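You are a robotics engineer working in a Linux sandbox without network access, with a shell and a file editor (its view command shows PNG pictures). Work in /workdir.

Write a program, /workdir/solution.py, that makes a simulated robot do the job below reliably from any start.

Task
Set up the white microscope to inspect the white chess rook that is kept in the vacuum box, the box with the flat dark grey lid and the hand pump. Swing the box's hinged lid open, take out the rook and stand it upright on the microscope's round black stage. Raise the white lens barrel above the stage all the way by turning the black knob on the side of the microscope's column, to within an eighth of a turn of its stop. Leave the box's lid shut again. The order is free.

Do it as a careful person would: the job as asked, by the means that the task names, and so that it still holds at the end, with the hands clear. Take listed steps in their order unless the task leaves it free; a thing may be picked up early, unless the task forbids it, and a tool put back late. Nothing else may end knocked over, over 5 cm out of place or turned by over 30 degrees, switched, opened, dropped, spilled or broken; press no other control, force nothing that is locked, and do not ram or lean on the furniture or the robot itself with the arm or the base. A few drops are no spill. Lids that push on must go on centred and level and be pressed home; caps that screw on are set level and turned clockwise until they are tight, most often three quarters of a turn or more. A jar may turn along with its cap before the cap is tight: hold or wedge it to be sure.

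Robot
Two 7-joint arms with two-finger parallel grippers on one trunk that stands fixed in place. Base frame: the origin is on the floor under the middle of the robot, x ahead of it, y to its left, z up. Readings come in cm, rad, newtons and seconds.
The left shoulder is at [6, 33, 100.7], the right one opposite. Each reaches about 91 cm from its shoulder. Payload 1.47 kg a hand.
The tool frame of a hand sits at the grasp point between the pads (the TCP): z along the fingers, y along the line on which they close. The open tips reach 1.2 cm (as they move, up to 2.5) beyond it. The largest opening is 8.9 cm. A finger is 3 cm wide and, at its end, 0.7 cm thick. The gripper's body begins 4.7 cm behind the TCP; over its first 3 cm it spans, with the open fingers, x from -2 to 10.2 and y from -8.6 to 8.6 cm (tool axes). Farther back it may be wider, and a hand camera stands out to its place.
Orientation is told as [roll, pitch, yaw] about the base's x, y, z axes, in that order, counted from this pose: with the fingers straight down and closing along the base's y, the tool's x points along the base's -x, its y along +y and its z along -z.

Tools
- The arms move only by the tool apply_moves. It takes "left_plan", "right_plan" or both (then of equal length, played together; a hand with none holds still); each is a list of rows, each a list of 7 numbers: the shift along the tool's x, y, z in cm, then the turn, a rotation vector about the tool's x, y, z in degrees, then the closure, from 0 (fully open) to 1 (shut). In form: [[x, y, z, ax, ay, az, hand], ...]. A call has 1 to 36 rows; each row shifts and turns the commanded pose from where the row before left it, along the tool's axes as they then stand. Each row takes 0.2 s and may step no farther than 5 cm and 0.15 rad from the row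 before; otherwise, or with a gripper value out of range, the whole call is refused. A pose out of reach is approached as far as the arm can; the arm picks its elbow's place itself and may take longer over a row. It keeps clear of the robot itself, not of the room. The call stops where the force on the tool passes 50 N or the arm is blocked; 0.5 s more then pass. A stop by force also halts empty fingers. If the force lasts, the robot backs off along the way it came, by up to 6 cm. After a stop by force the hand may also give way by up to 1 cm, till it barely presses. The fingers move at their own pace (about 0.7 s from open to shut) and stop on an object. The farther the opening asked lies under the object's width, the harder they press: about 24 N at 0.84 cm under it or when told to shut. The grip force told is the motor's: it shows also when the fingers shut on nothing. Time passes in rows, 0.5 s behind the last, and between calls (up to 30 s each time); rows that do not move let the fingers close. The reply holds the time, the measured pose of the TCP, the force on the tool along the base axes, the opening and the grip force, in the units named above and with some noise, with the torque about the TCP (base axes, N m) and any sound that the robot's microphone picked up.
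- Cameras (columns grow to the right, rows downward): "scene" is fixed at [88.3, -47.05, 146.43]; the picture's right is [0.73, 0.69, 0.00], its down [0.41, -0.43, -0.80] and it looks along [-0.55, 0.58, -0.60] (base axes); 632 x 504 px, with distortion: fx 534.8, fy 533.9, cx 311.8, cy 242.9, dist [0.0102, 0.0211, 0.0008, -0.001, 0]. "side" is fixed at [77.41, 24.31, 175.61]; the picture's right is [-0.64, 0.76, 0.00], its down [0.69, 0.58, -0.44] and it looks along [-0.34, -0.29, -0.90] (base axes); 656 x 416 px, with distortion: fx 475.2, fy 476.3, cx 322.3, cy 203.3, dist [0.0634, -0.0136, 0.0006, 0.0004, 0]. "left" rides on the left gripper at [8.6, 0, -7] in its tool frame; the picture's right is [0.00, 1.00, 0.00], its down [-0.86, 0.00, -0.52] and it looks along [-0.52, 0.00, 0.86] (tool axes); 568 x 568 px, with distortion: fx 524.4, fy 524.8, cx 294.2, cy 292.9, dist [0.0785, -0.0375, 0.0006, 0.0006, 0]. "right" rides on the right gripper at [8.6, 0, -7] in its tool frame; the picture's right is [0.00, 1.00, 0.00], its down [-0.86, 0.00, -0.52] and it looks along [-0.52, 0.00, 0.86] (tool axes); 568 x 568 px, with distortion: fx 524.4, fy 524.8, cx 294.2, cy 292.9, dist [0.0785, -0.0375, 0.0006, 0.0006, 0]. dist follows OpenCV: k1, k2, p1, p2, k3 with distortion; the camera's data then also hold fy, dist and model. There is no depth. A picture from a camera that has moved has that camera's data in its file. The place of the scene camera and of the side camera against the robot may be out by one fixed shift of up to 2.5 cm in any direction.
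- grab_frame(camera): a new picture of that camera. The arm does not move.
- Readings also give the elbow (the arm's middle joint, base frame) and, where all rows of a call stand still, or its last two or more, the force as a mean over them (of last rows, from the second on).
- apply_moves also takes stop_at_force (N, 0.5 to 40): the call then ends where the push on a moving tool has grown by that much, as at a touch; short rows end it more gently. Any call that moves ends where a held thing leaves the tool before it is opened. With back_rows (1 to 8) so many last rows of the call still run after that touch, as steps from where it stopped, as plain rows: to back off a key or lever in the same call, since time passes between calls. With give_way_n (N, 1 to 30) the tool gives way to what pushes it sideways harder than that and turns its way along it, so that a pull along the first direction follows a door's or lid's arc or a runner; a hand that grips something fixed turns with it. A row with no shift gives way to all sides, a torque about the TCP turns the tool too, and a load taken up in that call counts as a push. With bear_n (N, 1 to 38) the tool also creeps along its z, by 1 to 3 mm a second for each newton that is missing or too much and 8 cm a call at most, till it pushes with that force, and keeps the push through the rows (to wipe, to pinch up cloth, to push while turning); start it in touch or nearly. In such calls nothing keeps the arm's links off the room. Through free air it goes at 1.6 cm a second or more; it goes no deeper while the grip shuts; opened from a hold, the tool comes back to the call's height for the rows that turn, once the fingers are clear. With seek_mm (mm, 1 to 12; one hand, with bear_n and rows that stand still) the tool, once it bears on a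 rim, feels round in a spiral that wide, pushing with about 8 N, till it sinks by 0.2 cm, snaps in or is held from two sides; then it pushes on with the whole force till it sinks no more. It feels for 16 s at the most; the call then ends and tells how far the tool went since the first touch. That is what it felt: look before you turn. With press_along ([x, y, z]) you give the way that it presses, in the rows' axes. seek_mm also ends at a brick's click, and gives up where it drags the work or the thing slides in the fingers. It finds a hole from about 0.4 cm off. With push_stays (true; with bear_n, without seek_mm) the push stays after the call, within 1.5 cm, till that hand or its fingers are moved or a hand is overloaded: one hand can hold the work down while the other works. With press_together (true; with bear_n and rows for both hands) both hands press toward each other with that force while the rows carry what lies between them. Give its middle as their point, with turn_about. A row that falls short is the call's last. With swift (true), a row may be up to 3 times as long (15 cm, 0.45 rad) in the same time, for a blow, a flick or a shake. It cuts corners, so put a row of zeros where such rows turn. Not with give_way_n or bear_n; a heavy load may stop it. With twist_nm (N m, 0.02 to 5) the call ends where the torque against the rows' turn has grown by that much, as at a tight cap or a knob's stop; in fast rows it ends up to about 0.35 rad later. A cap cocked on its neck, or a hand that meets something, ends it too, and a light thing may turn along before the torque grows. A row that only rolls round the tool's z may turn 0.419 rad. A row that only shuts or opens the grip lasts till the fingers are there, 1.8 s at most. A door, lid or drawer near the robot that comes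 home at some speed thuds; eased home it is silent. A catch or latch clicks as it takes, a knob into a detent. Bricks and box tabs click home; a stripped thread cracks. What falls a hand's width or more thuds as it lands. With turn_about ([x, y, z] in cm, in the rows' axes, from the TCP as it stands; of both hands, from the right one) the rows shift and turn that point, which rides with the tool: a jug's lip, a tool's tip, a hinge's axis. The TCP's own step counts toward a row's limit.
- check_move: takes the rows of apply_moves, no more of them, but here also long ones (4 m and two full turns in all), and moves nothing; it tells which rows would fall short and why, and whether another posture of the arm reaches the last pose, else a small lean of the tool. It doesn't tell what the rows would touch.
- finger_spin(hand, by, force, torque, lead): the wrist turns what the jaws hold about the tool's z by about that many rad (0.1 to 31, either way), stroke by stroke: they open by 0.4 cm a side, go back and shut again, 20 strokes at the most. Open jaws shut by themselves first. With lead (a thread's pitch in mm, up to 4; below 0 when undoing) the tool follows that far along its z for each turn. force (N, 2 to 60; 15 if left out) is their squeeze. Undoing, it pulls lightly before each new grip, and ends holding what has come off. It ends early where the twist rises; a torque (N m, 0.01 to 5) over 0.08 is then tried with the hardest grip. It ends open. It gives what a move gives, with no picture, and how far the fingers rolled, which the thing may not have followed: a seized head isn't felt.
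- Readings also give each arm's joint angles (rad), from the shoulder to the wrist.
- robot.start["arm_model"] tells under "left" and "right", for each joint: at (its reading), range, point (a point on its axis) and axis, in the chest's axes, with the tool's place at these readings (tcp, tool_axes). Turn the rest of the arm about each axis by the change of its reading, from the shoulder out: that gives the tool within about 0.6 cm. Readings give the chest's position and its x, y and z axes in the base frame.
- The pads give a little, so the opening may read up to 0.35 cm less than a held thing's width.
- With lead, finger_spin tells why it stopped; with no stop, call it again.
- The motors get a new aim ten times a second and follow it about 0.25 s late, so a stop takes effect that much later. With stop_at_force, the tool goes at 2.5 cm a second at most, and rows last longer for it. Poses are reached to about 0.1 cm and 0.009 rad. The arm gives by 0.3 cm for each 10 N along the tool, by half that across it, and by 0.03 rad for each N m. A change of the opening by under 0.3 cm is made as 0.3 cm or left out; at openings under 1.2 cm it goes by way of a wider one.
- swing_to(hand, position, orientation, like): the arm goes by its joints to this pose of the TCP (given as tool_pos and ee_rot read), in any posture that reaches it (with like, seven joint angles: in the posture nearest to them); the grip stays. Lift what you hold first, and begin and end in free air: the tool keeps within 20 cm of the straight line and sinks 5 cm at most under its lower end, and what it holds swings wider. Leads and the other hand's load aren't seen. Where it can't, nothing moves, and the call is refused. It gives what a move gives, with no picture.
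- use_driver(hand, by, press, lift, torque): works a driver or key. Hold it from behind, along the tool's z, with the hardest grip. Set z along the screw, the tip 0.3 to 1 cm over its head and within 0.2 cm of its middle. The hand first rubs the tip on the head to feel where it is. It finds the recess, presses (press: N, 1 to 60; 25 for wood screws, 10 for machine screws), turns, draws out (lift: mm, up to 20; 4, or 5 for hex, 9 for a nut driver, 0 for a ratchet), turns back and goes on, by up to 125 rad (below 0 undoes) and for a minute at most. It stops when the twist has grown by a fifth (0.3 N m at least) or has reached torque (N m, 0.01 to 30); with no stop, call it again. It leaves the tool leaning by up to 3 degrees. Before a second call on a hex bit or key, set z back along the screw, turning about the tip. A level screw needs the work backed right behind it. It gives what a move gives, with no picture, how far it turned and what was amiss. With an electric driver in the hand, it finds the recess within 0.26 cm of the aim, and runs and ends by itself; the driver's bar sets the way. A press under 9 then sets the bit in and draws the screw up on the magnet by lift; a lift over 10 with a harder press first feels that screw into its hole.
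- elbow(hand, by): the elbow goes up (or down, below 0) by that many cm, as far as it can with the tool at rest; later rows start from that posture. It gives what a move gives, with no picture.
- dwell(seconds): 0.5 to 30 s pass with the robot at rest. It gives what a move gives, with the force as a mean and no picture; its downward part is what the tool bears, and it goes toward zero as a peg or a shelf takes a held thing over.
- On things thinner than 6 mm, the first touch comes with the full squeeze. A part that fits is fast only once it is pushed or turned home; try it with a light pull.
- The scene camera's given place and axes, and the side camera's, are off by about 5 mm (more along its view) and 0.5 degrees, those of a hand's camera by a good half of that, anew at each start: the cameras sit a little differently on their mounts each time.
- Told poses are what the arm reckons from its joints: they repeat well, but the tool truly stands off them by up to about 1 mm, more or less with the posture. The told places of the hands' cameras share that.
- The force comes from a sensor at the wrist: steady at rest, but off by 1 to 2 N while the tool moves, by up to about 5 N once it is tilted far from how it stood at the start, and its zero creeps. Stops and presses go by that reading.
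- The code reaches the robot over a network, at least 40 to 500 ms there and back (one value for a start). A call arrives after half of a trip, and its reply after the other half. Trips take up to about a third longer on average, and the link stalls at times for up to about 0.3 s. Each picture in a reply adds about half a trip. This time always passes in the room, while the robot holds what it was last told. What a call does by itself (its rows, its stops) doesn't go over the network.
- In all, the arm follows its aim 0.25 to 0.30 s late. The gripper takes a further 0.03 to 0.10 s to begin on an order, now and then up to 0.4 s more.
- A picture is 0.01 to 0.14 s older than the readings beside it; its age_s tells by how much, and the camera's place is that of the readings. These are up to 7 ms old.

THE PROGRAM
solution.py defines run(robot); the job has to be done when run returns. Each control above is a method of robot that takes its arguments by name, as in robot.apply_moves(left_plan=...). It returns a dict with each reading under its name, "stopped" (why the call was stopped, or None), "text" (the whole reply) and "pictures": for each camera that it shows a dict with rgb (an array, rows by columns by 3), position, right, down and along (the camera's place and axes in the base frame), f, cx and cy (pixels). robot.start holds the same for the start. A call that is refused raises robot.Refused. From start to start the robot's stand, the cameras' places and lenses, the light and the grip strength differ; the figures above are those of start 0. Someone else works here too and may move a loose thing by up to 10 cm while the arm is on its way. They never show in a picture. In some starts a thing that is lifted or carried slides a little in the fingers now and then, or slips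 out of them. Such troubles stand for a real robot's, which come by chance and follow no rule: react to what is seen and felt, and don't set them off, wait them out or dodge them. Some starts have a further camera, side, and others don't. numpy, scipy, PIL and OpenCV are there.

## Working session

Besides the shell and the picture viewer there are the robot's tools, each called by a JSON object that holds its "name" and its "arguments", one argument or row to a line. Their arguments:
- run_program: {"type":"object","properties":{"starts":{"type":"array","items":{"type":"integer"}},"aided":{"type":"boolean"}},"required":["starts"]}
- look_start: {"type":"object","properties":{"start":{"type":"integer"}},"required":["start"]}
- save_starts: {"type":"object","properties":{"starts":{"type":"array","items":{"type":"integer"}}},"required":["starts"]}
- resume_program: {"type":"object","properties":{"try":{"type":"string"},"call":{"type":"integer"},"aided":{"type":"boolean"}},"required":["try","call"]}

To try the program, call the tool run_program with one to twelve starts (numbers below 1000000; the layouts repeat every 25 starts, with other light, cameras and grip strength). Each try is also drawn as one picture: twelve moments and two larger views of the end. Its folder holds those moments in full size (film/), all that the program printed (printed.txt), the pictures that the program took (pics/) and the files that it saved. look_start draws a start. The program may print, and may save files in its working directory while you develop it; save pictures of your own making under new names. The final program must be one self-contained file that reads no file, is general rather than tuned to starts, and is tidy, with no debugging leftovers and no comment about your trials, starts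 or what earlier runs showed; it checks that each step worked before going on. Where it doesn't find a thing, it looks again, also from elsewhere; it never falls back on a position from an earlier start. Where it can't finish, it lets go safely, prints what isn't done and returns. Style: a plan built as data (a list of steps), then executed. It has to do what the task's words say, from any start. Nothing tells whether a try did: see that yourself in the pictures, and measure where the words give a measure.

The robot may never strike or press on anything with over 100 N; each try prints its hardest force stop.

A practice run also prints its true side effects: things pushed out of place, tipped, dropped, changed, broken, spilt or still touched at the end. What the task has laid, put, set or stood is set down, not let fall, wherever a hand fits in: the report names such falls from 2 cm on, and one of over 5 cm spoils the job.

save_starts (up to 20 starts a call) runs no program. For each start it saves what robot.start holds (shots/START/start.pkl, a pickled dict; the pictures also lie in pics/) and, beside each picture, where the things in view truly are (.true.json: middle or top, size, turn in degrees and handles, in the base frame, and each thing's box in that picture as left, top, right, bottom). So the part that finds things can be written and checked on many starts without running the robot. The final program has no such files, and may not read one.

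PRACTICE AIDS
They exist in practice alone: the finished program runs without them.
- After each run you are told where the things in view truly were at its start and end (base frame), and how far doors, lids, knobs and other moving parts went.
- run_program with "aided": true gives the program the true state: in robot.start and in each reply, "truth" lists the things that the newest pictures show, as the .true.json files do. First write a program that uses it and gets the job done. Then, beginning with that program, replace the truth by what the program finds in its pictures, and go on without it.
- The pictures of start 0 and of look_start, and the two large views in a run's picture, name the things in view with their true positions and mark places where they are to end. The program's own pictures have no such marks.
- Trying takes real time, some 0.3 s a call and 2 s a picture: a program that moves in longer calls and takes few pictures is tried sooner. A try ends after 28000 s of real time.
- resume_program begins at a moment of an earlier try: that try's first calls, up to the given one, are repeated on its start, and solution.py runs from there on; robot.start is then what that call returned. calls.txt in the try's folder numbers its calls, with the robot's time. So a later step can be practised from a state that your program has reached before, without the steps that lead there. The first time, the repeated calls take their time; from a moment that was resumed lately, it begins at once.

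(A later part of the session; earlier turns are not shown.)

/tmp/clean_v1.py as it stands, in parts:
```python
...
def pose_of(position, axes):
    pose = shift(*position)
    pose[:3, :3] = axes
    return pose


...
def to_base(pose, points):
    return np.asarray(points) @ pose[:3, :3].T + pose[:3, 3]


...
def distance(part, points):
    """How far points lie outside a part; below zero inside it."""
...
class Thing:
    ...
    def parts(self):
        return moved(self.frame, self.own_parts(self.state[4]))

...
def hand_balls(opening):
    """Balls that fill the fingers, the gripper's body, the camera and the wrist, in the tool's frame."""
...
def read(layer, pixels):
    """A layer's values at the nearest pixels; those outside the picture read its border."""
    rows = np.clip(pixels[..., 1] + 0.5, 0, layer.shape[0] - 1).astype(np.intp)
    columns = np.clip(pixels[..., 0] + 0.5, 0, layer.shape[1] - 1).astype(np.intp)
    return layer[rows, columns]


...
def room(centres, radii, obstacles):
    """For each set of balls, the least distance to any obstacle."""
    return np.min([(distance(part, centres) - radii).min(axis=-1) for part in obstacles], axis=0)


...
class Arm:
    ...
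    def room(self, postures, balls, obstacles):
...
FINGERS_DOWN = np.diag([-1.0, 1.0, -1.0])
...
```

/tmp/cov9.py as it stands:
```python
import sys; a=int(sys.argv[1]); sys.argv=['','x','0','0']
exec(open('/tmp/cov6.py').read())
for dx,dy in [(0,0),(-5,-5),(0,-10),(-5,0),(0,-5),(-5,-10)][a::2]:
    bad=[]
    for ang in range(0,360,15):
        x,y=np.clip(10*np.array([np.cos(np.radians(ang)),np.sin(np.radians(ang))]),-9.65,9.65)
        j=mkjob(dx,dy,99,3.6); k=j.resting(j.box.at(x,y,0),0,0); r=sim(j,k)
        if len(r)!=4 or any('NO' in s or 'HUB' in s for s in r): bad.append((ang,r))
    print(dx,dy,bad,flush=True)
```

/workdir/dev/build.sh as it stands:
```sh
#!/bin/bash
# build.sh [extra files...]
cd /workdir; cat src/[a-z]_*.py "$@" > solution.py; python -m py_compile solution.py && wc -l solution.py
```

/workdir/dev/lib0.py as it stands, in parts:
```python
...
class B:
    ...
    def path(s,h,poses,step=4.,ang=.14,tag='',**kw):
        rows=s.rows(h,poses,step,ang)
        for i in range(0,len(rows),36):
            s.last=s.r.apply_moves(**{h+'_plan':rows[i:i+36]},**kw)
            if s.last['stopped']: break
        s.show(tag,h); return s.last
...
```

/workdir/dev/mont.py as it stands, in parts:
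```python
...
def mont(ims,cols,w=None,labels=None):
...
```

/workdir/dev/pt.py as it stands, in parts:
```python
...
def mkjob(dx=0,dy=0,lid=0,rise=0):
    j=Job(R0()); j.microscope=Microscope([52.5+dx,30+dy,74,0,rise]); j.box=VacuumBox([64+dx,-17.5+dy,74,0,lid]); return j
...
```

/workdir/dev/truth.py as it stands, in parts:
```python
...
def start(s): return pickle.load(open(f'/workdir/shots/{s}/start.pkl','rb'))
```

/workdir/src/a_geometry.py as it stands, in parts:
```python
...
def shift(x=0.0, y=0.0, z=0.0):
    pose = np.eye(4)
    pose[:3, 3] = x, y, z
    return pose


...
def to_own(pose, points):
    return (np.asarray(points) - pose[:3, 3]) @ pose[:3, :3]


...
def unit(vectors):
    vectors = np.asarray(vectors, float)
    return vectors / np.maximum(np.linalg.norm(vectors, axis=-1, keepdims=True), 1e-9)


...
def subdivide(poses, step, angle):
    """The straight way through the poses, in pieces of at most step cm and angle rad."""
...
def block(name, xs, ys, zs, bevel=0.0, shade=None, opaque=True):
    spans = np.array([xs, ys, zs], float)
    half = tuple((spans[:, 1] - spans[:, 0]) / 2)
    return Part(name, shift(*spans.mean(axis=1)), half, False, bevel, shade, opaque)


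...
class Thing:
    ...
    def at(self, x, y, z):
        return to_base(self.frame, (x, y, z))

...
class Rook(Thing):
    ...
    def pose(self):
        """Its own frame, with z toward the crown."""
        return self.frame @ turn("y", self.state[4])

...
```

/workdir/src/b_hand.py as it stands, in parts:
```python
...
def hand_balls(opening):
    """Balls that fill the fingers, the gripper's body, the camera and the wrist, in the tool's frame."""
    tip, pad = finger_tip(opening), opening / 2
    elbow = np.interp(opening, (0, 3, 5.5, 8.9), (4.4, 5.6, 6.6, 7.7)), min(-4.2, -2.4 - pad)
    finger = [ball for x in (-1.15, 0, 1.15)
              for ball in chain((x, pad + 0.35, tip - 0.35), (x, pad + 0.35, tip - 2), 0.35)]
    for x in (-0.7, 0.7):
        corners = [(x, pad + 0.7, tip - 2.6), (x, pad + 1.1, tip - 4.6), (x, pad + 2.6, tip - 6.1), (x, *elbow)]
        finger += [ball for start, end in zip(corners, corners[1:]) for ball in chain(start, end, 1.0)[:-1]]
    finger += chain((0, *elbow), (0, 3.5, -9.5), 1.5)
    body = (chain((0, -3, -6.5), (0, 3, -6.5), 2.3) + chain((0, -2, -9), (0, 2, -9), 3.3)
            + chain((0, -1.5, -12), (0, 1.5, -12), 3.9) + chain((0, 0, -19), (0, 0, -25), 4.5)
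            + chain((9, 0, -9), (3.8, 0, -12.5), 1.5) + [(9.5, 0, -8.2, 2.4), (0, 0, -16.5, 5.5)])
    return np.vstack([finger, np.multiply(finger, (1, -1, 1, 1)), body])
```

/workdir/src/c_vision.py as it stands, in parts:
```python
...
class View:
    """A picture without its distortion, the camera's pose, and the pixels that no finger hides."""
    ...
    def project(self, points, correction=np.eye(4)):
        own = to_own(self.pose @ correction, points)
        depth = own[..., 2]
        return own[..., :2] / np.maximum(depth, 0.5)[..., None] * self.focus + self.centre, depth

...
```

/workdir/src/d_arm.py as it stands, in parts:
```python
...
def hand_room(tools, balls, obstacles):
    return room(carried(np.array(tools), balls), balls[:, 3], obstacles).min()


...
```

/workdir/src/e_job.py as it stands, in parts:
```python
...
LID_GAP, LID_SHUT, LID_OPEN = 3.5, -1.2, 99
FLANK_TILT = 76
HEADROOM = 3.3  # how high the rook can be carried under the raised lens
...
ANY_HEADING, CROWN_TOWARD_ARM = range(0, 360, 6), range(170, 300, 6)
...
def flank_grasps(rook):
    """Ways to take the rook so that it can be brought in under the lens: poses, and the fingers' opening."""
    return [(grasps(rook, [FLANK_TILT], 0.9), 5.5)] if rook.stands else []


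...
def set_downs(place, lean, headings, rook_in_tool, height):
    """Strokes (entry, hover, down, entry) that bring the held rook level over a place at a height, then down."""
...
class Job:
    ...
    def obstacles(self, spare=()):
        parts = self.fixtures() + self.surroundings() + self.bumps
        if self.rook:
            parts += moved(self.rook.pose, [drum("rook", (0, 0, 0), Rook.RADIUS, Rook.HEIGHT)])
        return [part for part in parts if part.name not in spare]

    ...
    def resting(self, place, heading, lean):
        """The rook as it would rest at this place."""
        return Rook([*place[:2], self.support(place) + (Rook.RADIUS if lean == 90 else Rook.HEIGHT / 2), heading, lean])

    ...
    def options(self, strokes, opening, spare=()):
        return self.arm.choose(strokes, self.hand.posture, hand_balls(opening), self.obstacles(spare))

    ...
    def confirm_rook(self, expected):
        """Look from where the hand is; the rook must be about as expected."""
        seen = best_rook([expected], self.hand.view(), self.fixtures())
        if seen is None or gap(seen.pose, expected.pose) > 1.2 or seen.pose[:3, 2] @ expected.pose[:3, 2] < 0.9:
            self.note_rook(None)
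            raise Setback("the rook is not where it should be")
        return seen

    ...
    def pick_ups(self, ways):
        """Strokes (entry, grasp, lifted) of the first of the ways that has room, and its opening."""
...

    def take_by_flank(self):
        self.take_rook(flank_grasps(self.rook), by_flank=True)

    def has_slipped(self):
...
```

View /workdir/runs/026_start544/film.png

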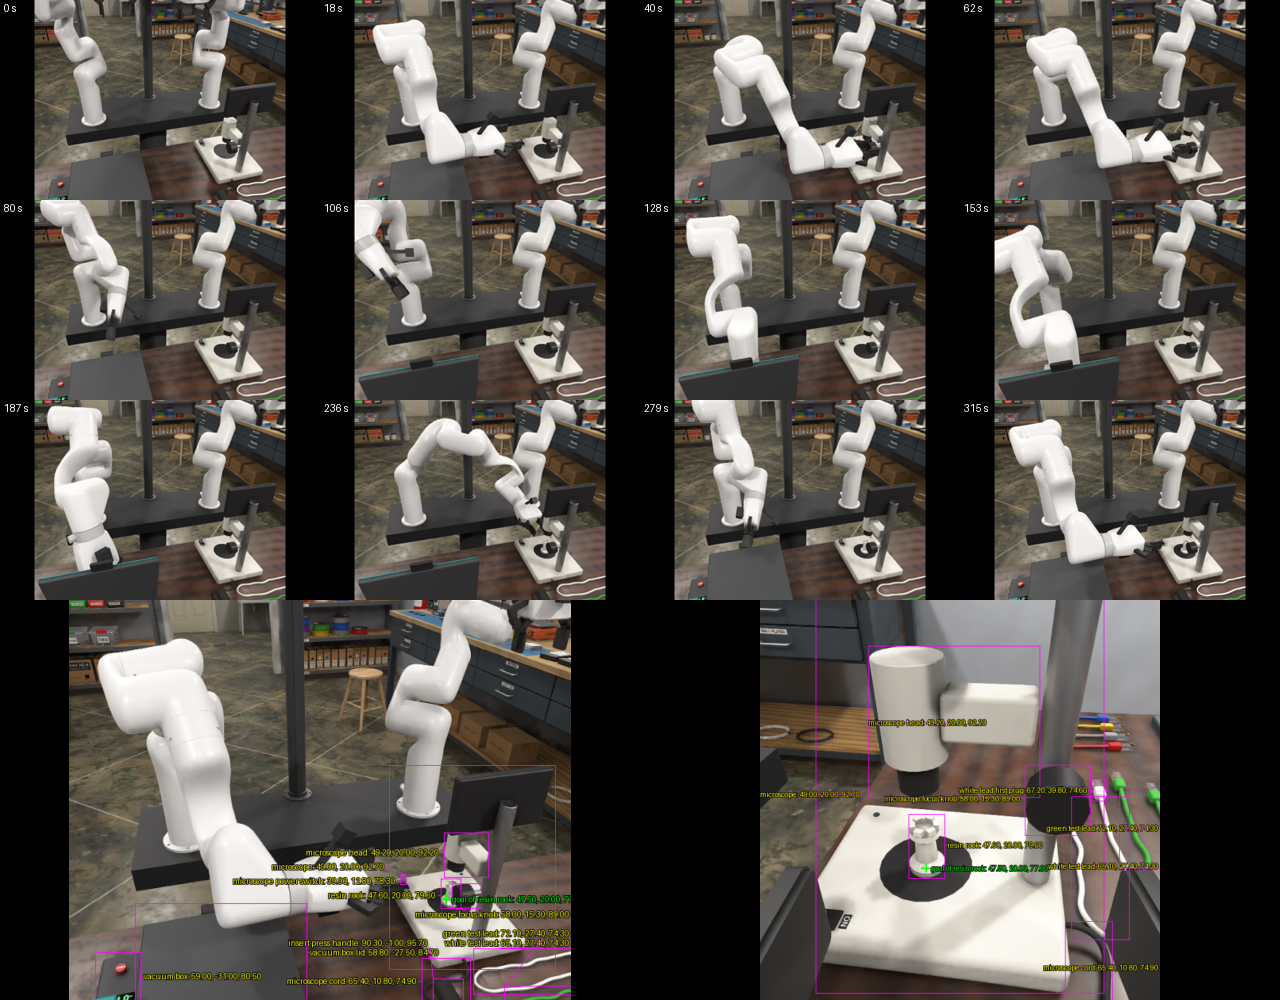

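```bash
cd /workdir; ls runs/026_start544/pics/*.png | xargs -n1 basename | tr '\n' ' '; echo; ls runs/026_start443/pics/*.png | xargs -n1 basename | tr '\n' ' '; cat dev/mont.py
```

```text
000_left.png 000_right.png 000_scene.png 000_side.png 001_left.png 002_right.png 007_right.png 011_right.png 014_right.png 017_right.png 021_right.png 047_right.png 051_right.png 058_right.png 072_right.png 076_right.png 081_right.png 093_right.png 098_right.png 107_right.png 117_right.png 131_right.png 139_right.png 153_right.png 158_right.png 162_right.png 165_right.png 174_right.png 185_right.png 189_right.png 192_right.png 200_right.png 
000_left.png 000_right.png 000_scene.png 000_side.png 001_left.png 002_right.png 007_right.png 011_right.png 014_right.png 017_right.png 022_right.png 049_right.png 052_right.png 060_right.png 074_right.png 077_right.png 082_right.png 097_right.png 106_right.png 122_right.png 126_right.png 130_right.png 144_right.png 148_right.png 153_right.png 165_right.png 168_right.png 172_right.png 179_right.png import cv2,numpy as np,sys
def mont(ims,cols,w=None,labels=None):
    out=[]
    for i,im in enumerate(ims):
        if isinstance(im,str): im=cv2.imread(im)
        if w: im=cv2.resize(im,(w,int(im.shape[0]*w/im.shape[1])),interpolation=cv2.INTER_AREA)
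        im=im.copy()
        if labels: cv2.putText(im,str(labels[i]),(4,18),cv2.FONT_HERSHEY_SIMPLEX,0.6,(0,255,255),2)
        out.append(im)
    H=max(i.shape[0] for i in out);W=max(i.shape[1] for i in out)
    rows=(len(out)+cols-1)//cols
    M=np.zeros((H*rows,W*cols,3),np.uint8)
    for i,im in enumerate(out):
        M[i//cols*H:i//cols*H+im.shape[0],i%cols*W:i%cols*W+im.shape[1]]=im
    return M
if __name__=='__main__':
    o,cols,w=sys.argv[1],int(sys.argv[2]),int(sys.argv[3])
    fs=sys.argv[4:]
    cv2.imwrite(o,mont(fs,cols,w or None,[f.split('/')[-1][:-4] if 'shots' not in f else f.split('/')[1] for f in fs]))
```

```bash
cd /workdir/runs/026_start544/pics; python /workdir/dev/mont.py /workdir/view/a.png 4 320 076_right.png 081_right.png 093_right.png 098_right.png 107_right.png 117_right.png 131_right.png 139_right.png 153_right.png 158_right.png 162_right.png 200_right.png; cat ../calls.txt | sed -n '60,100p' | tr '\n' ';'
```

```text
60 118.2 s apply_moves;61 120.3 s swing_to;62 121.6 s swing_to;63 121.7 s grab_frame;64 123.6 s apply_moves;65 127.9 s apply_moves;66 129.6 s apply_moves;67 131.0 s apply_moves;68 132.5 s apply_moves;69 133.8 s apply_moves;70 135.7 s swing_to;71 137.0 s swing_to;72 138.5 s apply_moves;73 138.6 s grab_frame;74 144.2 s apply_moves;75 146.4 s swing_to;76 148.0 s swing_to;77 148.1 s grab_frame;78 150.0 s apply_moves;79 153.3 s apply_moves;80 154.6 s apply_moves;81 155.8 s apply_moves;82 157.7 s swing_to;83 159.2 s swing_to;84 160.7 s apply_moves;85 160.8 s grab_frame;86 167.4 s apply_moves;87 169.1 s swing_to;88 170.8 s swing_to;89 172.4 s swing_to;90 174.1 s swing_to;91 175.8 s swing_to;92 177.5 s swing_to;93 177.7 s grab_frame;94 178.8 s apply_moves;95 183.1 s apply_moves;96 184.5 s apply_moves;97 187.0 s apply_moves;98 189.8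 s swing_to;99 191.1 s swing_to;100 193.0 s swing_to;
```

View /workdir/view/a.png

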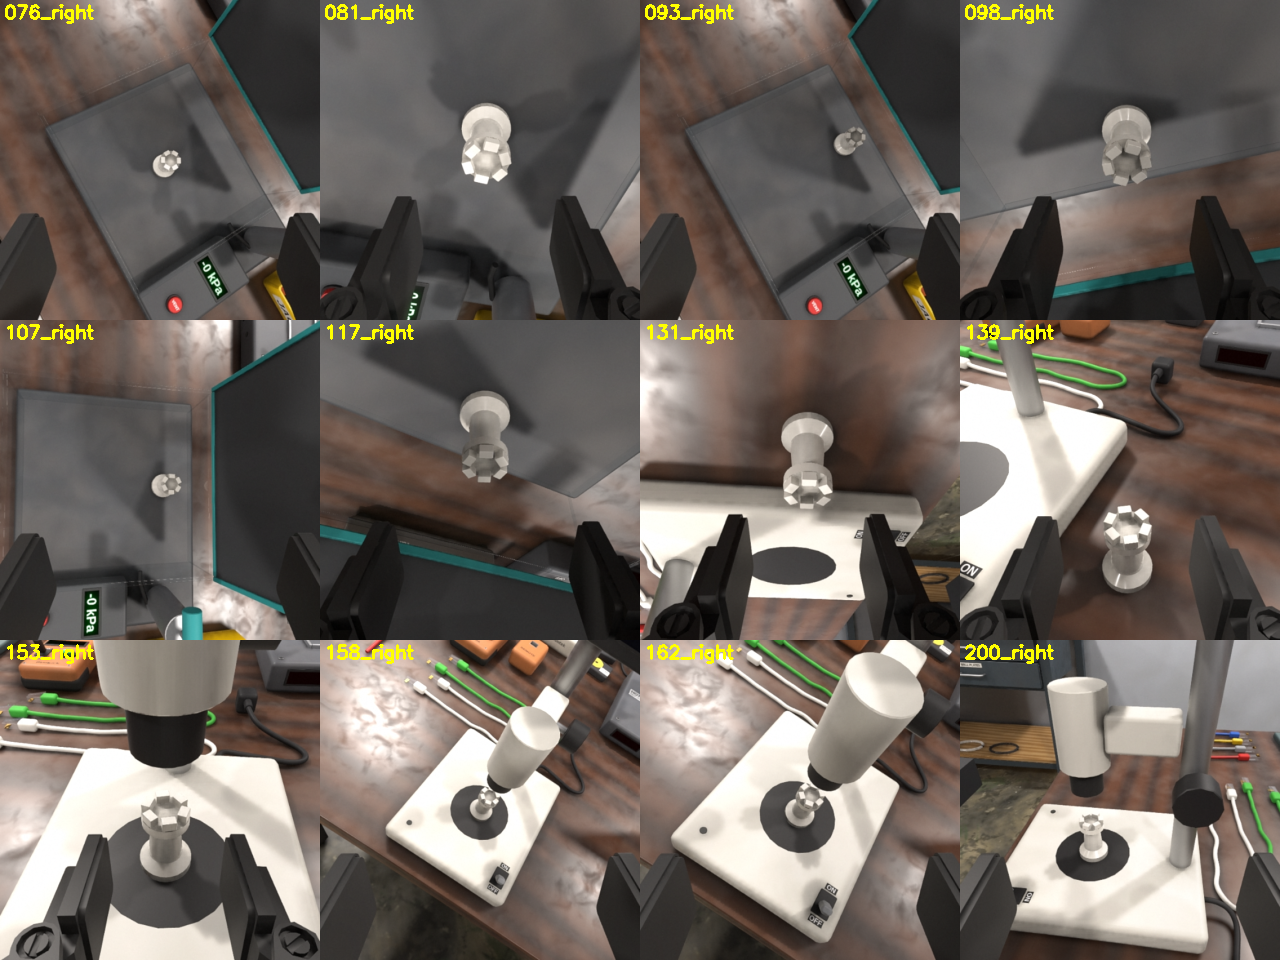

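```bash
cd /workdir; dev/build.sh dev/devlog.py
```

```text
1396 solution.py
```

{"name": "run_program", "arguments": {
  "starts": [544],
  "aided": true
}}

```text
start 544: the program ran to its end; ended at 243 s after 126 calls; force stops 0; side effects: none; picture: runs/027_start544/film.png
truly, at the start (base frame, cm): vacuum box lid middle [58.8, -27.5, 84.7], turned to -0.0 degrees (shut 0.0, open 100.0); microscope stage top [47.5, 20.0, 77.0], turned -90.0 degrees; microscope focus knob middle [58.0, 15.3, 89.0], turned to 300.0 degrees (shut 0.0, open 300.0)
truly, at the end (base frame, cm): vacuum box lid middle [58.8, -27.5, 84.7], turned to -0.0 degrees (shut 0.0, open 100.0); resin rook middle [47.5, 20.1, 79.6], turned -36.0 degrees; microscope stage top [47.5, 20.0, 77.0], turned -90.0 degrees; microscope focus knob middle [58.0, 15.3, 89.0], turned to 1.9 degrees (shut 0.0, open 300.0); microscope head middle [49.2, 20.0, 92.2], slid to 0.02 (shut 0.0, open 3.7); microscope middle [49.0, 20.0, 92.7], turned -90.0 degrees; microscope power switch middle [39.9, 12.8, 78.3], turned to -24.0 degrees (shut -24.0, open 24.0); microscope cord middle [65.4, 10.8, 74.9]; microscope plug middle [75.0, 12.0, 75.3], turned -90.0 degrees; insert press power switch middle [83.4, -7.8, 79.5], turned to -24.0 degrees (shut -24.0, open 24.0); white test lead middle [65.1, 27.4, 74.3]; insert press handle middle [90.3, -1.0, 95.7], slid to -0.0 (shut 0.0, open 6.2); green test lead middle [72.1, 27.4, 74.3]; vacuum box middle [59.0, -31.0, 80.5], turned -90.0 degrees; insert press middle [91.0, -1.0, 88.5], turned -90.0 degrees; white lead first plug middle [67.2, 39.8, 74.6], turned 0.0 degrees
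truly, parts that move: vacuum box lid turns from 0 (shut) to 100 (open) degrees: -0 at the start, -0 to 98.9 on the way, -0 at the end; microscope focus knob turns from 0 (shut) to 300 (open) degrees: 300 at the start, 1.8 to 300 on the way, 1.9 at the end; microscope head slides from 0 (shut) to 37 (open) mm: 36 at the start, 0.2 to 36 on the way, 0.2 at the end; microscope power switch turns from -24 (shut) to 24 (open) degrees: -24 at the start, -24 to -24 on the way, -24 at the end; insert press power switch turns from -24 (shut) to 24 (open) degrees: -24 at the start, -24 to -24 on the way, -24 at the end; insert press handle slides from 0 (shut) to 62 (open) mm: -0 at the start, -0 to -0 on the way, -0 at the end; white lead first plug latch tab turns from 0 (shut) to 7 (open) degrees: -0 at the start, -0 to -0 on the way, -0 at the end; white lead second plug latch tab turns from 0 (shut) to 7 (open) degrees: -0 at the start, -0 to -0 on the way, -0 at the end
Done: the barrel is up, the rook stands on the stage and the lid is shut.
```

```bash
cd /workdir; sed -n '/>> take the rook from above/,/>> set the rook on the bench/p' runs/027_start544/moves.txt | cut -c1-230 | grep -v "^swing"; grep " rook " runs/027_start544/moves.txt | tail -7 | grep v
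```

```text
>> take the rook from above
play2  t118 p[ 49.13 -32.11 107.89] w5.43 F[-0.8  0.3  0.2] q[-0.02 -0.47 -0.19  2.38  0.68  0.93 -1.67] armroom 14.2  
   v13 rook [ 58.95 -27.51  78.16   0.     0.  ] score 0.94 0.88 true [ 59.  -27.5  78.2 -90.    0. ]
play1  t123 p[ 58.97 -27.42  87.75] w5.43 F[-0.1 -0.1  0.1] q[ 0.11  0.3  -0.    1.93  0.    0.91 -1.73] armroom 8.7  
play9 {'stop_at_force': 8} t128 p[ 58.96 -27.54  78.74] w5.43 F[-0.3 -0.2 -0.2] q[ 0.1   0.46  0.01  1.98 -0.    0.7  -1.72] armroom 1.0  
play2  t129 p[ 58.99 -27.55  78.77] w3.00 F[-0.2  0.1  0.1] q[ 0.1   0.46  0.01  1.98 -0.    0.71 -1.72] armroom 1.0  
play9  t132 p[ 58.87 -27.49  90.94] w3.00 F[-0.4  0.  -0.5] q[ 0.09  0.26  0.02  1.88 -0.    1.   -1.73] armroom 9.7   inhand [-0.02  0.03 -0.06] tilt 0.0
cpu 1.4
>> set the rook on the bench
   v14 rook [  47.31    5.09   76.56 -131.94    0.  ] score 0.84 0.84 true [ 47.4   5.1  76.6 -57.    0. ]
   v15 rook [  47.27    5.02   76.56 -131.94    0.  ] score 0.94 0.92 true [ 47.4   5.1  76.6 -57.    0. ]
   v16 rook [  47.42   20.09   79.56 -113.14    0.  ] score 0.75 0.77 true [ 47.5  20.1  79.6 -36.    0. ]
   v20 rook [47.57 20.17 79.56  0.    0.  ] score 0.92 0.83 true [ 47.5  20.1  79.6 -36.    0. ]
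   v21 rook [47.57 20.12 79.56  0.    0.  ] score 0.91 0.79 true [ 47.5  20.1  79.6 -36.    0. ]
```

```bash
cd /workdir; cat > solution.py <<'E'
import pickle
def run(robot):
    print(robot.start['text'][:900])
    P={}; T={}
    for c in ('right','side','scene'):
        r=robot.grab_frame(camera=c); P.update(r['pictures']); T.update({t['name']:t for t in r.get('truth') or []})
    d=dict(robot.start); d.update(pictures=P,truth=list(T.values())); pickle.dump(d,open('s.pkl','wb'))
E
```

```text
(no output)
```

{"name": "resume_program", "arguments": {
  "try": "026_start544",
  "call": 79,
  "aided": true
}}

```text
start 544: the program ran to its end; ended at 154 s after 3 calls; force stops 0; side effects: canister lid is still touched; picture: runs/028_start544/film.png
truly, at the start (base frame, cm): vacuum box lid middle [58.8, -27.5, 84.7], turned to -0.0 degrees (shut 0.0, open 100.0); microscope stage top [47.5, 20.0, 77.0], turned -90.0 degrees; microscope focus knob middle [58.0, 15.3, 89.0], turned to 300.0 degrees (shut 0.0, open 300.0)
truly, at the end (base frame, cm): vacuum box lid middle [73.5, -27.5, 96.4], turned to 100.0 degrees (shut 0.0, open 100.0); resin rook middle [66.6, -27.5, 78.2], turned -93.0 degrees; microscope stage top [47.5, 20.0, 77.0], turned -90.0 degrees; microscope focus knob middle [58.0, 15.3, 89.0], turned to 2.0 degrees (shut 0.0, open 300.0); vacuum box middle [59.0, -31.0, 80.5], turned -90.0 degrees; vacuum pump handle middle [66.0, -44.0, 90.0], slid to -0.0 (shut 0.0, open 7.0); vacuum box vent button middle [50.5, -43.7, 79.4], slid to -0.0 (shut 0.0, open 0.3); keystone jack middle [66.6, -52.0, 75.5], turned -98.0 degrees; insert press power switch middle [83.4, -7.8, 79.5], turned to -24.0 degrees (shut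 -24.0, open 24.0); keystone jack middle [71.8, -52.2, 75.5], turned -108.0 degrees; pack charger middle [93.0, -24.0, 77.0], turned -90.0 degrees; keystone jack middle [66.7, -55.1, 75.5], turned -107.0 degrees; keystone jack middle [71.6, -55.5, 75.5], turned -97.0 degrees; jacks bin middle [71.5, -56.0, 76.2], turned -90.0 degrees; keystone jack middle [67.1, -58.8, 75.5], turned -114.0 degrees; cell tester middle [94.0, -44.0, 76.0], turned -90.0 degrees
truly, parts that move: vacuum box lid turns from 0 (shut) to 100 (open) degrees: -0 at the start, -0 to 100 on the way, 100 at the end; microscope focus knob turns from 0 (shut) to 300 (open) degrees: 300 at the start, 1.9 to 300 on the way, 2 at the end; microscope head slides from 0 (shut) to 37 (open) mm: 36 at the start, 0.2 to 36 on the way, 0.2 at the end; microscope power switch turns from -24 (shut) to 24 (open) degrees: -24 at the start, -24 to -24 on the way, -24 at the end; insert press power switch turns from -24 (shut) to 24 (open) degrees: -24 at the start, -24 to -24 on the way, -24 at the end; insert press handle slides from 0 (shut) to 62 (open) mm: -0 at the start, -0 to -0 on the way, -0 at the end; vacuum pump handle slides from 0 (shut) to 70 (open) mm: -0 at the start, -0 to -0 on the way, -0 at the end; vacuum box vent button slides from 0 (shut) to 3 (open) mm: -0 at the start, -0 to -0 on the way, -0 at the end
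time_s: 153.3
left_tool_pos: [30.0, 42.0, 125.04]
left_ee_rot: [-0.001, -0.002, 0.0]
left_ft_force: [0.0, -0.1, -0.1]
left_ft_torque: [0.0, 0.0, 0.0]
left_gripper_width: 8.88
left_grasp_force: 0.1
left_joint angles: [0.845, -0.73, -0.511, 1.642, -0.393, 2.124, -2.908]
left_elbow: [-2.79, 46.8, 125.6]
right_tool_pos: [66.55, -27.39, 82.44]
right_ee_rot: [0.009, -0.015, -0.258]
right_ft_force: [-3.6, -0.4, 1.6]
right_ft_torque: [-0.01, -0.38, -0.03]
right_gripper_width: 5.49
right_grasp_force: 0.0
right_joint angles: [-0.3, 0.665, 0.487, 1.616, -0.365, 0.934, -2.571]
right_elbow: [27.49, -37.1, 120.9]
right joints allow a turn about the tool's z of: [6.283, -0.698]
chest position: [0.01, -0.0, 100.7]
chest axes: [[1.0, 0.0, 0.0001], [0.0, 1.0, 0.0], [-0.0001, 0.0, 1.0]]
stopped in row 8 (right hand): the force on the tool changed by as much as was asked; the commanded pose now lies on the
```

```bash
cd /workdir; cp /tmp/clean_v1.py solution.py; cat > /tmp/t.py <<'E'
exec(open('/workdir/dev/pt.py').read())
sys.path.insert(0,'/workdir/dev'); from mont import mont
r=pickle.load(open('/workdir/runs/028_start544/s.pkl','rb'))
T=pose_of(r['right_tool_pos'],Rotation.from_euler('xyz',r['right_ee_rot']).as_matrix()@FINGERS_DOWN); q=np.array([r['right_joint angles']])
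for lid in (97.5,99,100):
    j=mkjob(-5,-10,lid,3.6); b=hand_balls(5.5); C=to_base(T,b[:,:3])
    for p in j.box.parts():
        if p.name in('lid','gasket','tab'):
            d=distance(p,C)-b[:,3]; print(lid,p.name,round(d.min(),2),b[d.argmin()],'links',j.arm.room(q,np.array([[0,0,-3,.1]]),[p]))
print([ (t['name'],t.get('size'),t.get('handles')) for t in r['truth'] if 'lid' in t['name']])
ims=[np.asarray(r['pictures'][c]['rgb'])[...,::-1] for c in ('side','scene')]
cv2.imwrite('/workdir/view/a.png',mont(ims,2))
E
python /tmp/t.py
```

```text
97.5 lid 1.08 [  0.    0.  -16.5   5.5] links [2.89]
97.5 gasket 0.78 [  0.    0.  -16.5   5.5] links [2.59]
97.5 tab 3.62 [  0.    0.  -25.    4.5] links [3.26]
99 lid 1.44 [  0.    0.  -16.5   5.5] links [3.46]
99 gasket 1.14 [  0.    0.  -16.5   5.5] links [3.16]
99 tab 4.23 [  0.    0.  -25.    4.5] links [3.87]
100 lid 1.68 [  0.    0.  -16.5   5.5] links [3.84]
100 gasket 1.38 [  0.    0.  -16.5   5.5] links [3.54]
100 tab 4.64 [  0.    0.  -25.    4.5] links [4.27]
[('vacuum box lid', None, [[75.9, -27.5, 109.5]])]
```

View /workdir/view/a.png

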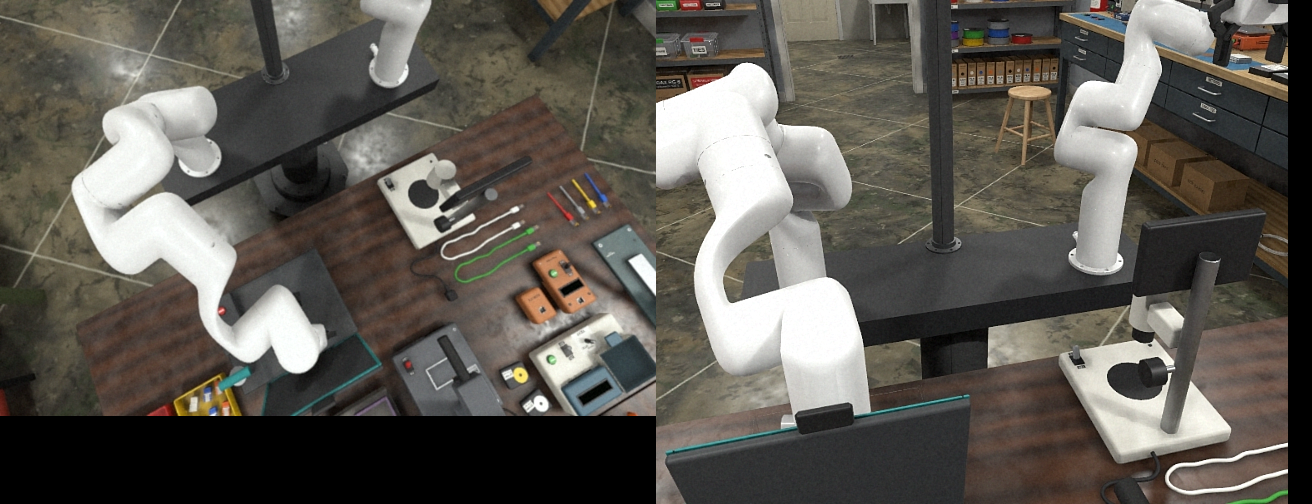

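```bash
cd /workdir; cat > /tmp/ov2.py <<'E'
exec(open('/workdir/dev/pt.py').read())
def overlay(n,cam,S=3,half=75,f='023_start27/a%d.pkl'):
    r=pickle.load(open('/workdir/runs/'+f%n,'rb'))
    v=View(r['pictures'][cam],shift(0,0,-500),5)
    T=pose_of(r['right_tool_pos'],Rotation.from_euler('xyz',r['right_ee_rot']).as_matrix()@FINGERS_DOWN)
    im=(255*np.clip(v.image[...,::-1],0,1)**1.5).astype(np.uint8); im=cv2.resize(im,None,fx=S,fy=S,interpolation=cv2.INTER_CUBIC)
    pr=lambda p:((v.project(p)[0]+.5)*S-.5)
    M=np.zeros(im.shape[:2],np.uint8)
    for *c,rad in hand_balls(8.9):
        c=to_base(T,c); cv2.circle(M,tuple(int(x) for x in pr(c)),int(rad*v.focus[0]/v.project(c)[1]*S),255,-1)
    cv2.drawContours(im,cv2.findContours(M,cv2.RETR_LIST,cv2.CHAIN_APPROX_NONE)[0],-1,(0,200,0),1)
    for z in (0,-5,-10,-15,-20): cv2.circle(im,tuple(int(x) for x in pr(to_base(T,(0,0,z)))),3,(0,0,255),-1)
    c=pr(to_base(T,(0,0,-10))).astype(int); h=half*S
    im=cv2.copyMakeBorder(im,1000,1000,1000,1000,0)
    print(n,cam,'view in tool',unit(to_own(T,v.pose[:3,3])-(0,0,-10)),'px/cm %.1f'%(S*v.focus[0]/v.project(to_base(T,(0,0,-10)))[1]))
    return im[1000+c[1]-h:1000+c[1]+h,1000+c[0]-h:1000+c[0]+h]
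if __name__=='__main__':
    ims=[overlay(n,'scene',2,95) for n in range(8)]
    cv2.imwrite('view/a.png',np.vstack([np.hstack(ims[i:i+4]) for i in range(0,8,4)]))
E
python /tmp/ov2.py
```

```text
0 scene view in tool [-0.12  0.77  0.63] px/cm 13.3
1 scene view in tool [0.65 0.62 0.44] px/cm 13.2
2 scene view in tool [ 0.9  -0.06  0.43] px/cm 12.9
3 scene view in tool [ 0.63 -0.64  0.44] px/cm 12.4
4 scene view in tool [0.74 0.04 0.67] px/cm 13.3
5 scene view in tool [0.98 0.11 0.16] px/cm 12.6
6 scene view in tool [ 0.9   0.31 -0.31] px/cm 12.0
7 scene view in tool [ 0.54  0.47 -0.7 ] px/cm 11.4
```

View /workdir/view/a.png

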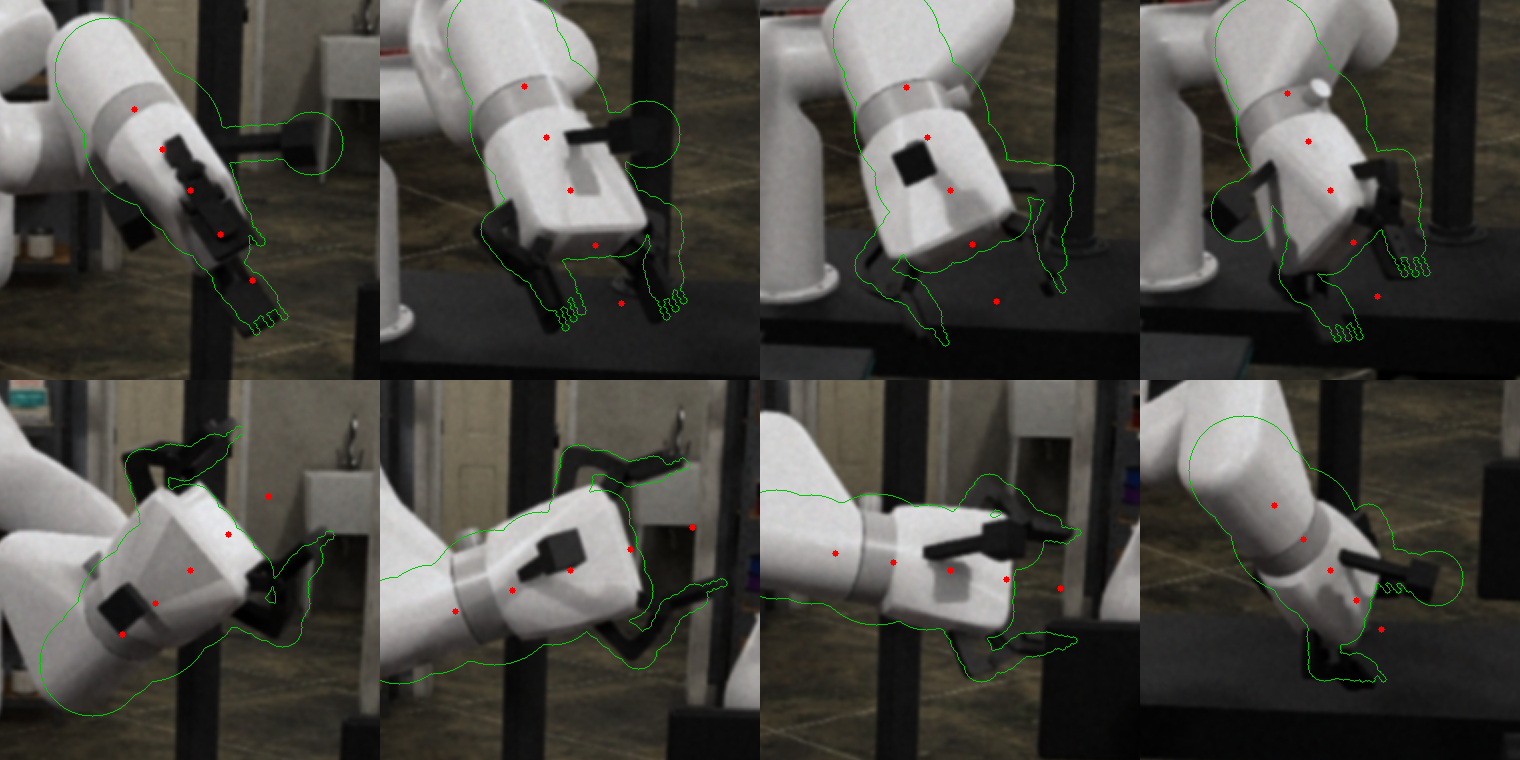

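```bash
cd /workdir; cat > /tmp/ov3.py <<'E'
exec(open('/workdir/dev/pt.py').read())
BL=block('b',(-5.8,-3),(-2.1,2.1),(-12.5,-8))
def overlay(r,cam,side,S=5,half=42):
    v=View(r['pictures'][cam],shift(0,0,-500),5)
    T=pose_of(r[side+'_tool_pos'],Rotation.from_euler('xyz',r[side+'_ee_rot']).as_matrix()@FINGERS_DOWN)
    im=(255*np.clip(v.image[...,::-1],0,1)**.6).astype(np.uint8); im=cv2.resize(im,None,fx=S,fy=S,interpolation=cv2.INTER_CUBIC)
    pr=lambda p:tuple(int(x) for x in ((v.project(to_base(T,p))[0]+.5)*S-.5))
    for z in (0,-5,-10,-15): cv2.circle(im,pr((0,0,z)),3,(0,0,255),-1)
    cs=np.array(list(itertools.product((-1,1),repeat=3)))
    for a,b in itertools.combinations(cs,2):
        if (a!=b).sum()==1: cv2.line(im,pr(to_base(BL.pose,a*BL.half)),pr(to_base(BL.pose,b*BL.half)),(0,220,0),1)
    c=pr((-2,0,-9)); h=half*S
    im=cv2.copyMakeBorder(im,3000,3000,3000,3000,0)
    print(cam,side,'view in tool',unit(to_own(T,v.pose[:3,3])-(0,0,-10)),'px/cm %.1f'%(S*v.focus[0]/v.project(to_base(T,(0,0,-10)))[1]),np.array(c)/S)
    return im[3000+c[1]-h:3000+c[1]+h,3000+c[0]-h:3000+c[0]+h]
ld=lambda f:pickle.load(open(f,'rb'))
ims=[overlay(ld('runs/023_start27/a0.pkl'),'scene','right'),overlay(ld('runs/023_start27/a0.pkl'),'side','right'),overlay(ld('shots/27/start.pkl'),'scene','right'),overlay(ld('runs/022_start27/a0.pkl'),'scene','right')]
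cv2.imwrite('view/a.png',np.hstack(ims))
E
python /tmp/ov3.py
```

```text
scene right view in tool [-0.12  0.77  0.63] px/cm 33.2 [332.8 167.6]
side right view in tool [0.55 0.34 0.76] px/cm 31.8 [287.4 111.8]
scene right view in tool [-0.98  0.19 -0.03] px/cm 28.8 [229.8  64.8]
scene right view in tool [-0.05  0.9   0.43] px/cm 34.6 [327.6  51.4]
```

View /workdir/view/a.png

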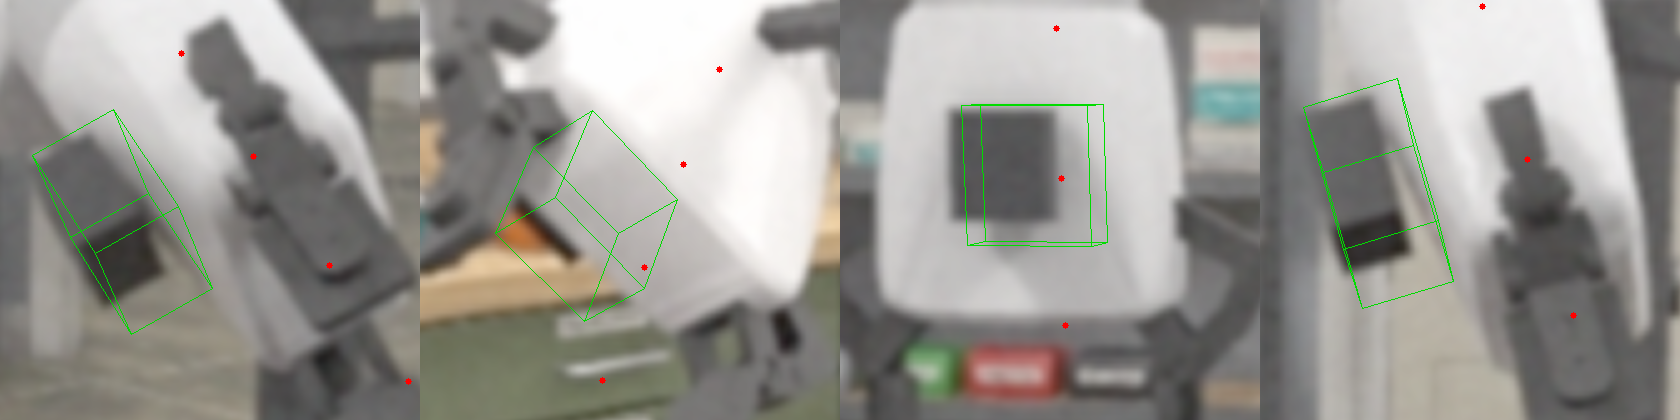

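```bash
cd /workdir; python - <<'E'
p='src/b_hand.py'; s=open(p).read()
a='''    return np.vstack([finger, np.multiply(finger, (1, -1, 1, 1)), body])'''
b='''    housing = [(-4.7, y, z, 1.0) for y in (-1.1, 1.1) for z in (-9.5, -11.6)]  # opposite the camera
    return np.vstack([finger, np.multiply(finger, (1, -1, 1, 1)), body, housing])'''
assert a in s; s=s.replace(a,b); open(p,'w').write(s)
E
cat > /tmp/t2.py <<'E'
exec(open('/workdir/dev/pt.py').read())
r=pickle.load(open('/workdir/runs/028_start544/s.pkl','rb'))
T=pose_of(r['right_tool_pos'],Rotation.from_euler('xyz',r['right_ee_rot']).as_matrix()@FINGERS_DOWN)
j=mkjob(-5,-10,100,3.6); print('at contact',hand_room([T],hand_balls(5.5),[p for p in j.box.parts() if p.name in('lid','gasket')]))
for tilt in (76,74,73,72,70):
    FLANK_TILT=tilt; out=[]
    for dx,dy in ((0,0),(-5,-10),(0,-10),(-5,0)):
        j=mkjob(dx,dy,99,3.6); j.rook=j.resting(j.microscope.at(0,-15,0),0,0); j.rook_last_at=j.rook.position
        o=j.pick_ups(flank_grasps(j.rook))[0]
        if not o: out.append('none'); continue
        g=o[0][0][1]; rit=np.linalg.inv(g)@j.rook.pose; j.rook=None
        b=hand_balls(4.7); rb=hand_room([g],b,j.obstacles())
        s=j.options(set_downs(j.microscope.at(0,0,5.6),0,ANY_HEADING,rit,HEADROOM),4.7)
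        st=subdivide(s[0][0],1,.2); rr={n:round(float(hand_room(st,b,[p for p in j.obstacles() if p.name==n])),2) for n in('foot','lens','barrel','switch')}
        out.append((len(o),round(float(rb),2),len(s),rr))
    print(tilt,out[0],[o[:3] for o in out[1:]])
E
python /tmp/t2.py
```

```text
at contact -0.1885690121091964
76 (3, 0.38, 13, {'foot': 0.97, 'lens': 1.13, 'barrel': 1.34, 'switch': 0.97}) [(4, 0.38, 13), (4, 0.38, 17), (3, 0.38, 9)]
74 (3, 0.77, 15, {'foot': 1.32, 'lens': 1.11, 'barrel': 0.94, 'switch': 1.13}) [(3, 0.77, 15), (4, 0.77, 19), (3, 0.77, 12)]
73 (3, 0.96, 15, {'foot': 1.49, 'lens': 1.1, 'barrel': 0.74, 'switch': 1.21}) [(3, 0.96, 15), (3, 0.96, 19), (3, 0.96, 12)]
72 (3, 1.15, 14, {'foot': 1.64, 'lens': 1.09, 'barrel': 0.53, 'switch': 1.29}) [(3, 1.15, 14), (3, 1.15, 18), (3, 1.15, 11)]Traceback (most recent call last):
  File "/tmp/t2.py", line 14, in <module>
    st=subdivide(s[0][0],1,.2); rr={n:round(float(hand_room(st,b,[p for p in j.obstacles() if p.name==n])),2) for n in('foot','lens','barrel','switch')}
                 ~^^^
IndexError: list index out of range
```

```bash
cd /workdir; sed -i 's/^FLANK_TILT = 76/FLANK_TILT = 74/; s/the rook is not where it should be/the rook is not seen where it should be/' src/e_job.py; timeout 570 python /tmp/cov9.py 0 & timeout 570 python /tmp/cov9.py 1; wait; python /tmp/am.py 2>&1 | tail -3 | cut -c1-200
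```

```text
0 0 []
-5 -5 []
0 -10 []
-5 0 []
0 -5 []
-5 -10 []
    out.append([len(j.options(j.microscope_looks(n),8.9)) for n in range(3)])
                              ^^^^^^^^^^^^^^^^^^
AttributeError: 'Job' object has no attribute 'microscope_looks'
```

```bash
cd /workdir; (PL=1 timeout 280 python /tmp/cov6.py box 6 40 > /tmp/o1 2>&1; timeout 280 python /tmp/cov6.py bench 1 24 > /tmp/o3 2>&1 ) & timeout 560 python /tmp/cov6.py foot 3 24 > /tmp/o2 2>&1; wait; wc -l /tmp/o[123]; grep -E "NO|LOOP|rror" /tmp/o[123]
```

```text
  40 /tmp/o1
  24 /tmp/o2
  24 /tmp/o3
  88 total
/tmp/o1:0 0 | 7.6 -8.5 298 90 NOGRASP 5s
/tmp/o2:0 -5 | 1.4 3.8 155 90 T0d4 set0/NOWAY(34)0d4 F0d4 stage0d4 41s
/tmp/o2:-5 0 | -3.0 6.3 0 0 FNOWAY(1)NOWAY(1)NOWAY(1) 31s
/tmp/o2:0 -10 | 5.1 -1.1 246 90 T0d4 set0/NOWAY(36)0d3 F0d4 stage0d4 56s
/tmp/o2:-5 0 | 1.1 6.7 0 0 T1d4 set0/NOWAY(8)0d3 F0d3 stage0d4 52s
/tmp/o2:0 0 | 7.4 2.0 0 0 NOGRASP 4s
/tmp/o2:0 0 | 5.6 7.4 177 90 NOGRASP 5s
/tmp/o2:0 -10 | 2.7 2.7 212 90 T0d4 set90/NOWAY(8)0HUB6 T0d3 set0/0d4 F0d3 stage0d4 51s
/tmp/o2:0 0 | 1.0 3.9 332 90 T0d4 set90/NOWAY(8)0HUB5 T0d3 set90/0d3 T0d3 set0/0d4 F0d3 stage0d4 45s
/tmp/o3:0 -10 | 29.2 8.3 175 90 NOGRASP 14s
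/tmp/o3:0 -10 | 15.7 3.5 22 90 NOGRASP 5s
/tmp/o3:0 -5 | 23.6 -2.0 211 90 NOGRASP 11s
```

```bash
cd /workdir; python - <<'E'
p='src/e_job.py'; s=open(p).read()
a='''    def take_by_flank(self):
'''
b='''    def take_by_flank(self):
        self.rook_flank_free = False  # if the arm finds no way there, the rook is taken from above instead
'''
assert s.count(a)==1; s=s.replace(a,b); open(p,'w').write(s)
E
dev/build.sh; cp solution.py /tmp/clean_v2.py; awk 'length>120{print FNR": "length}' solution.py; md5sum solution.py
```

```text
1336 solution.py
7cb6305384a65bc33cf128d60e5610a6  solution.py
```

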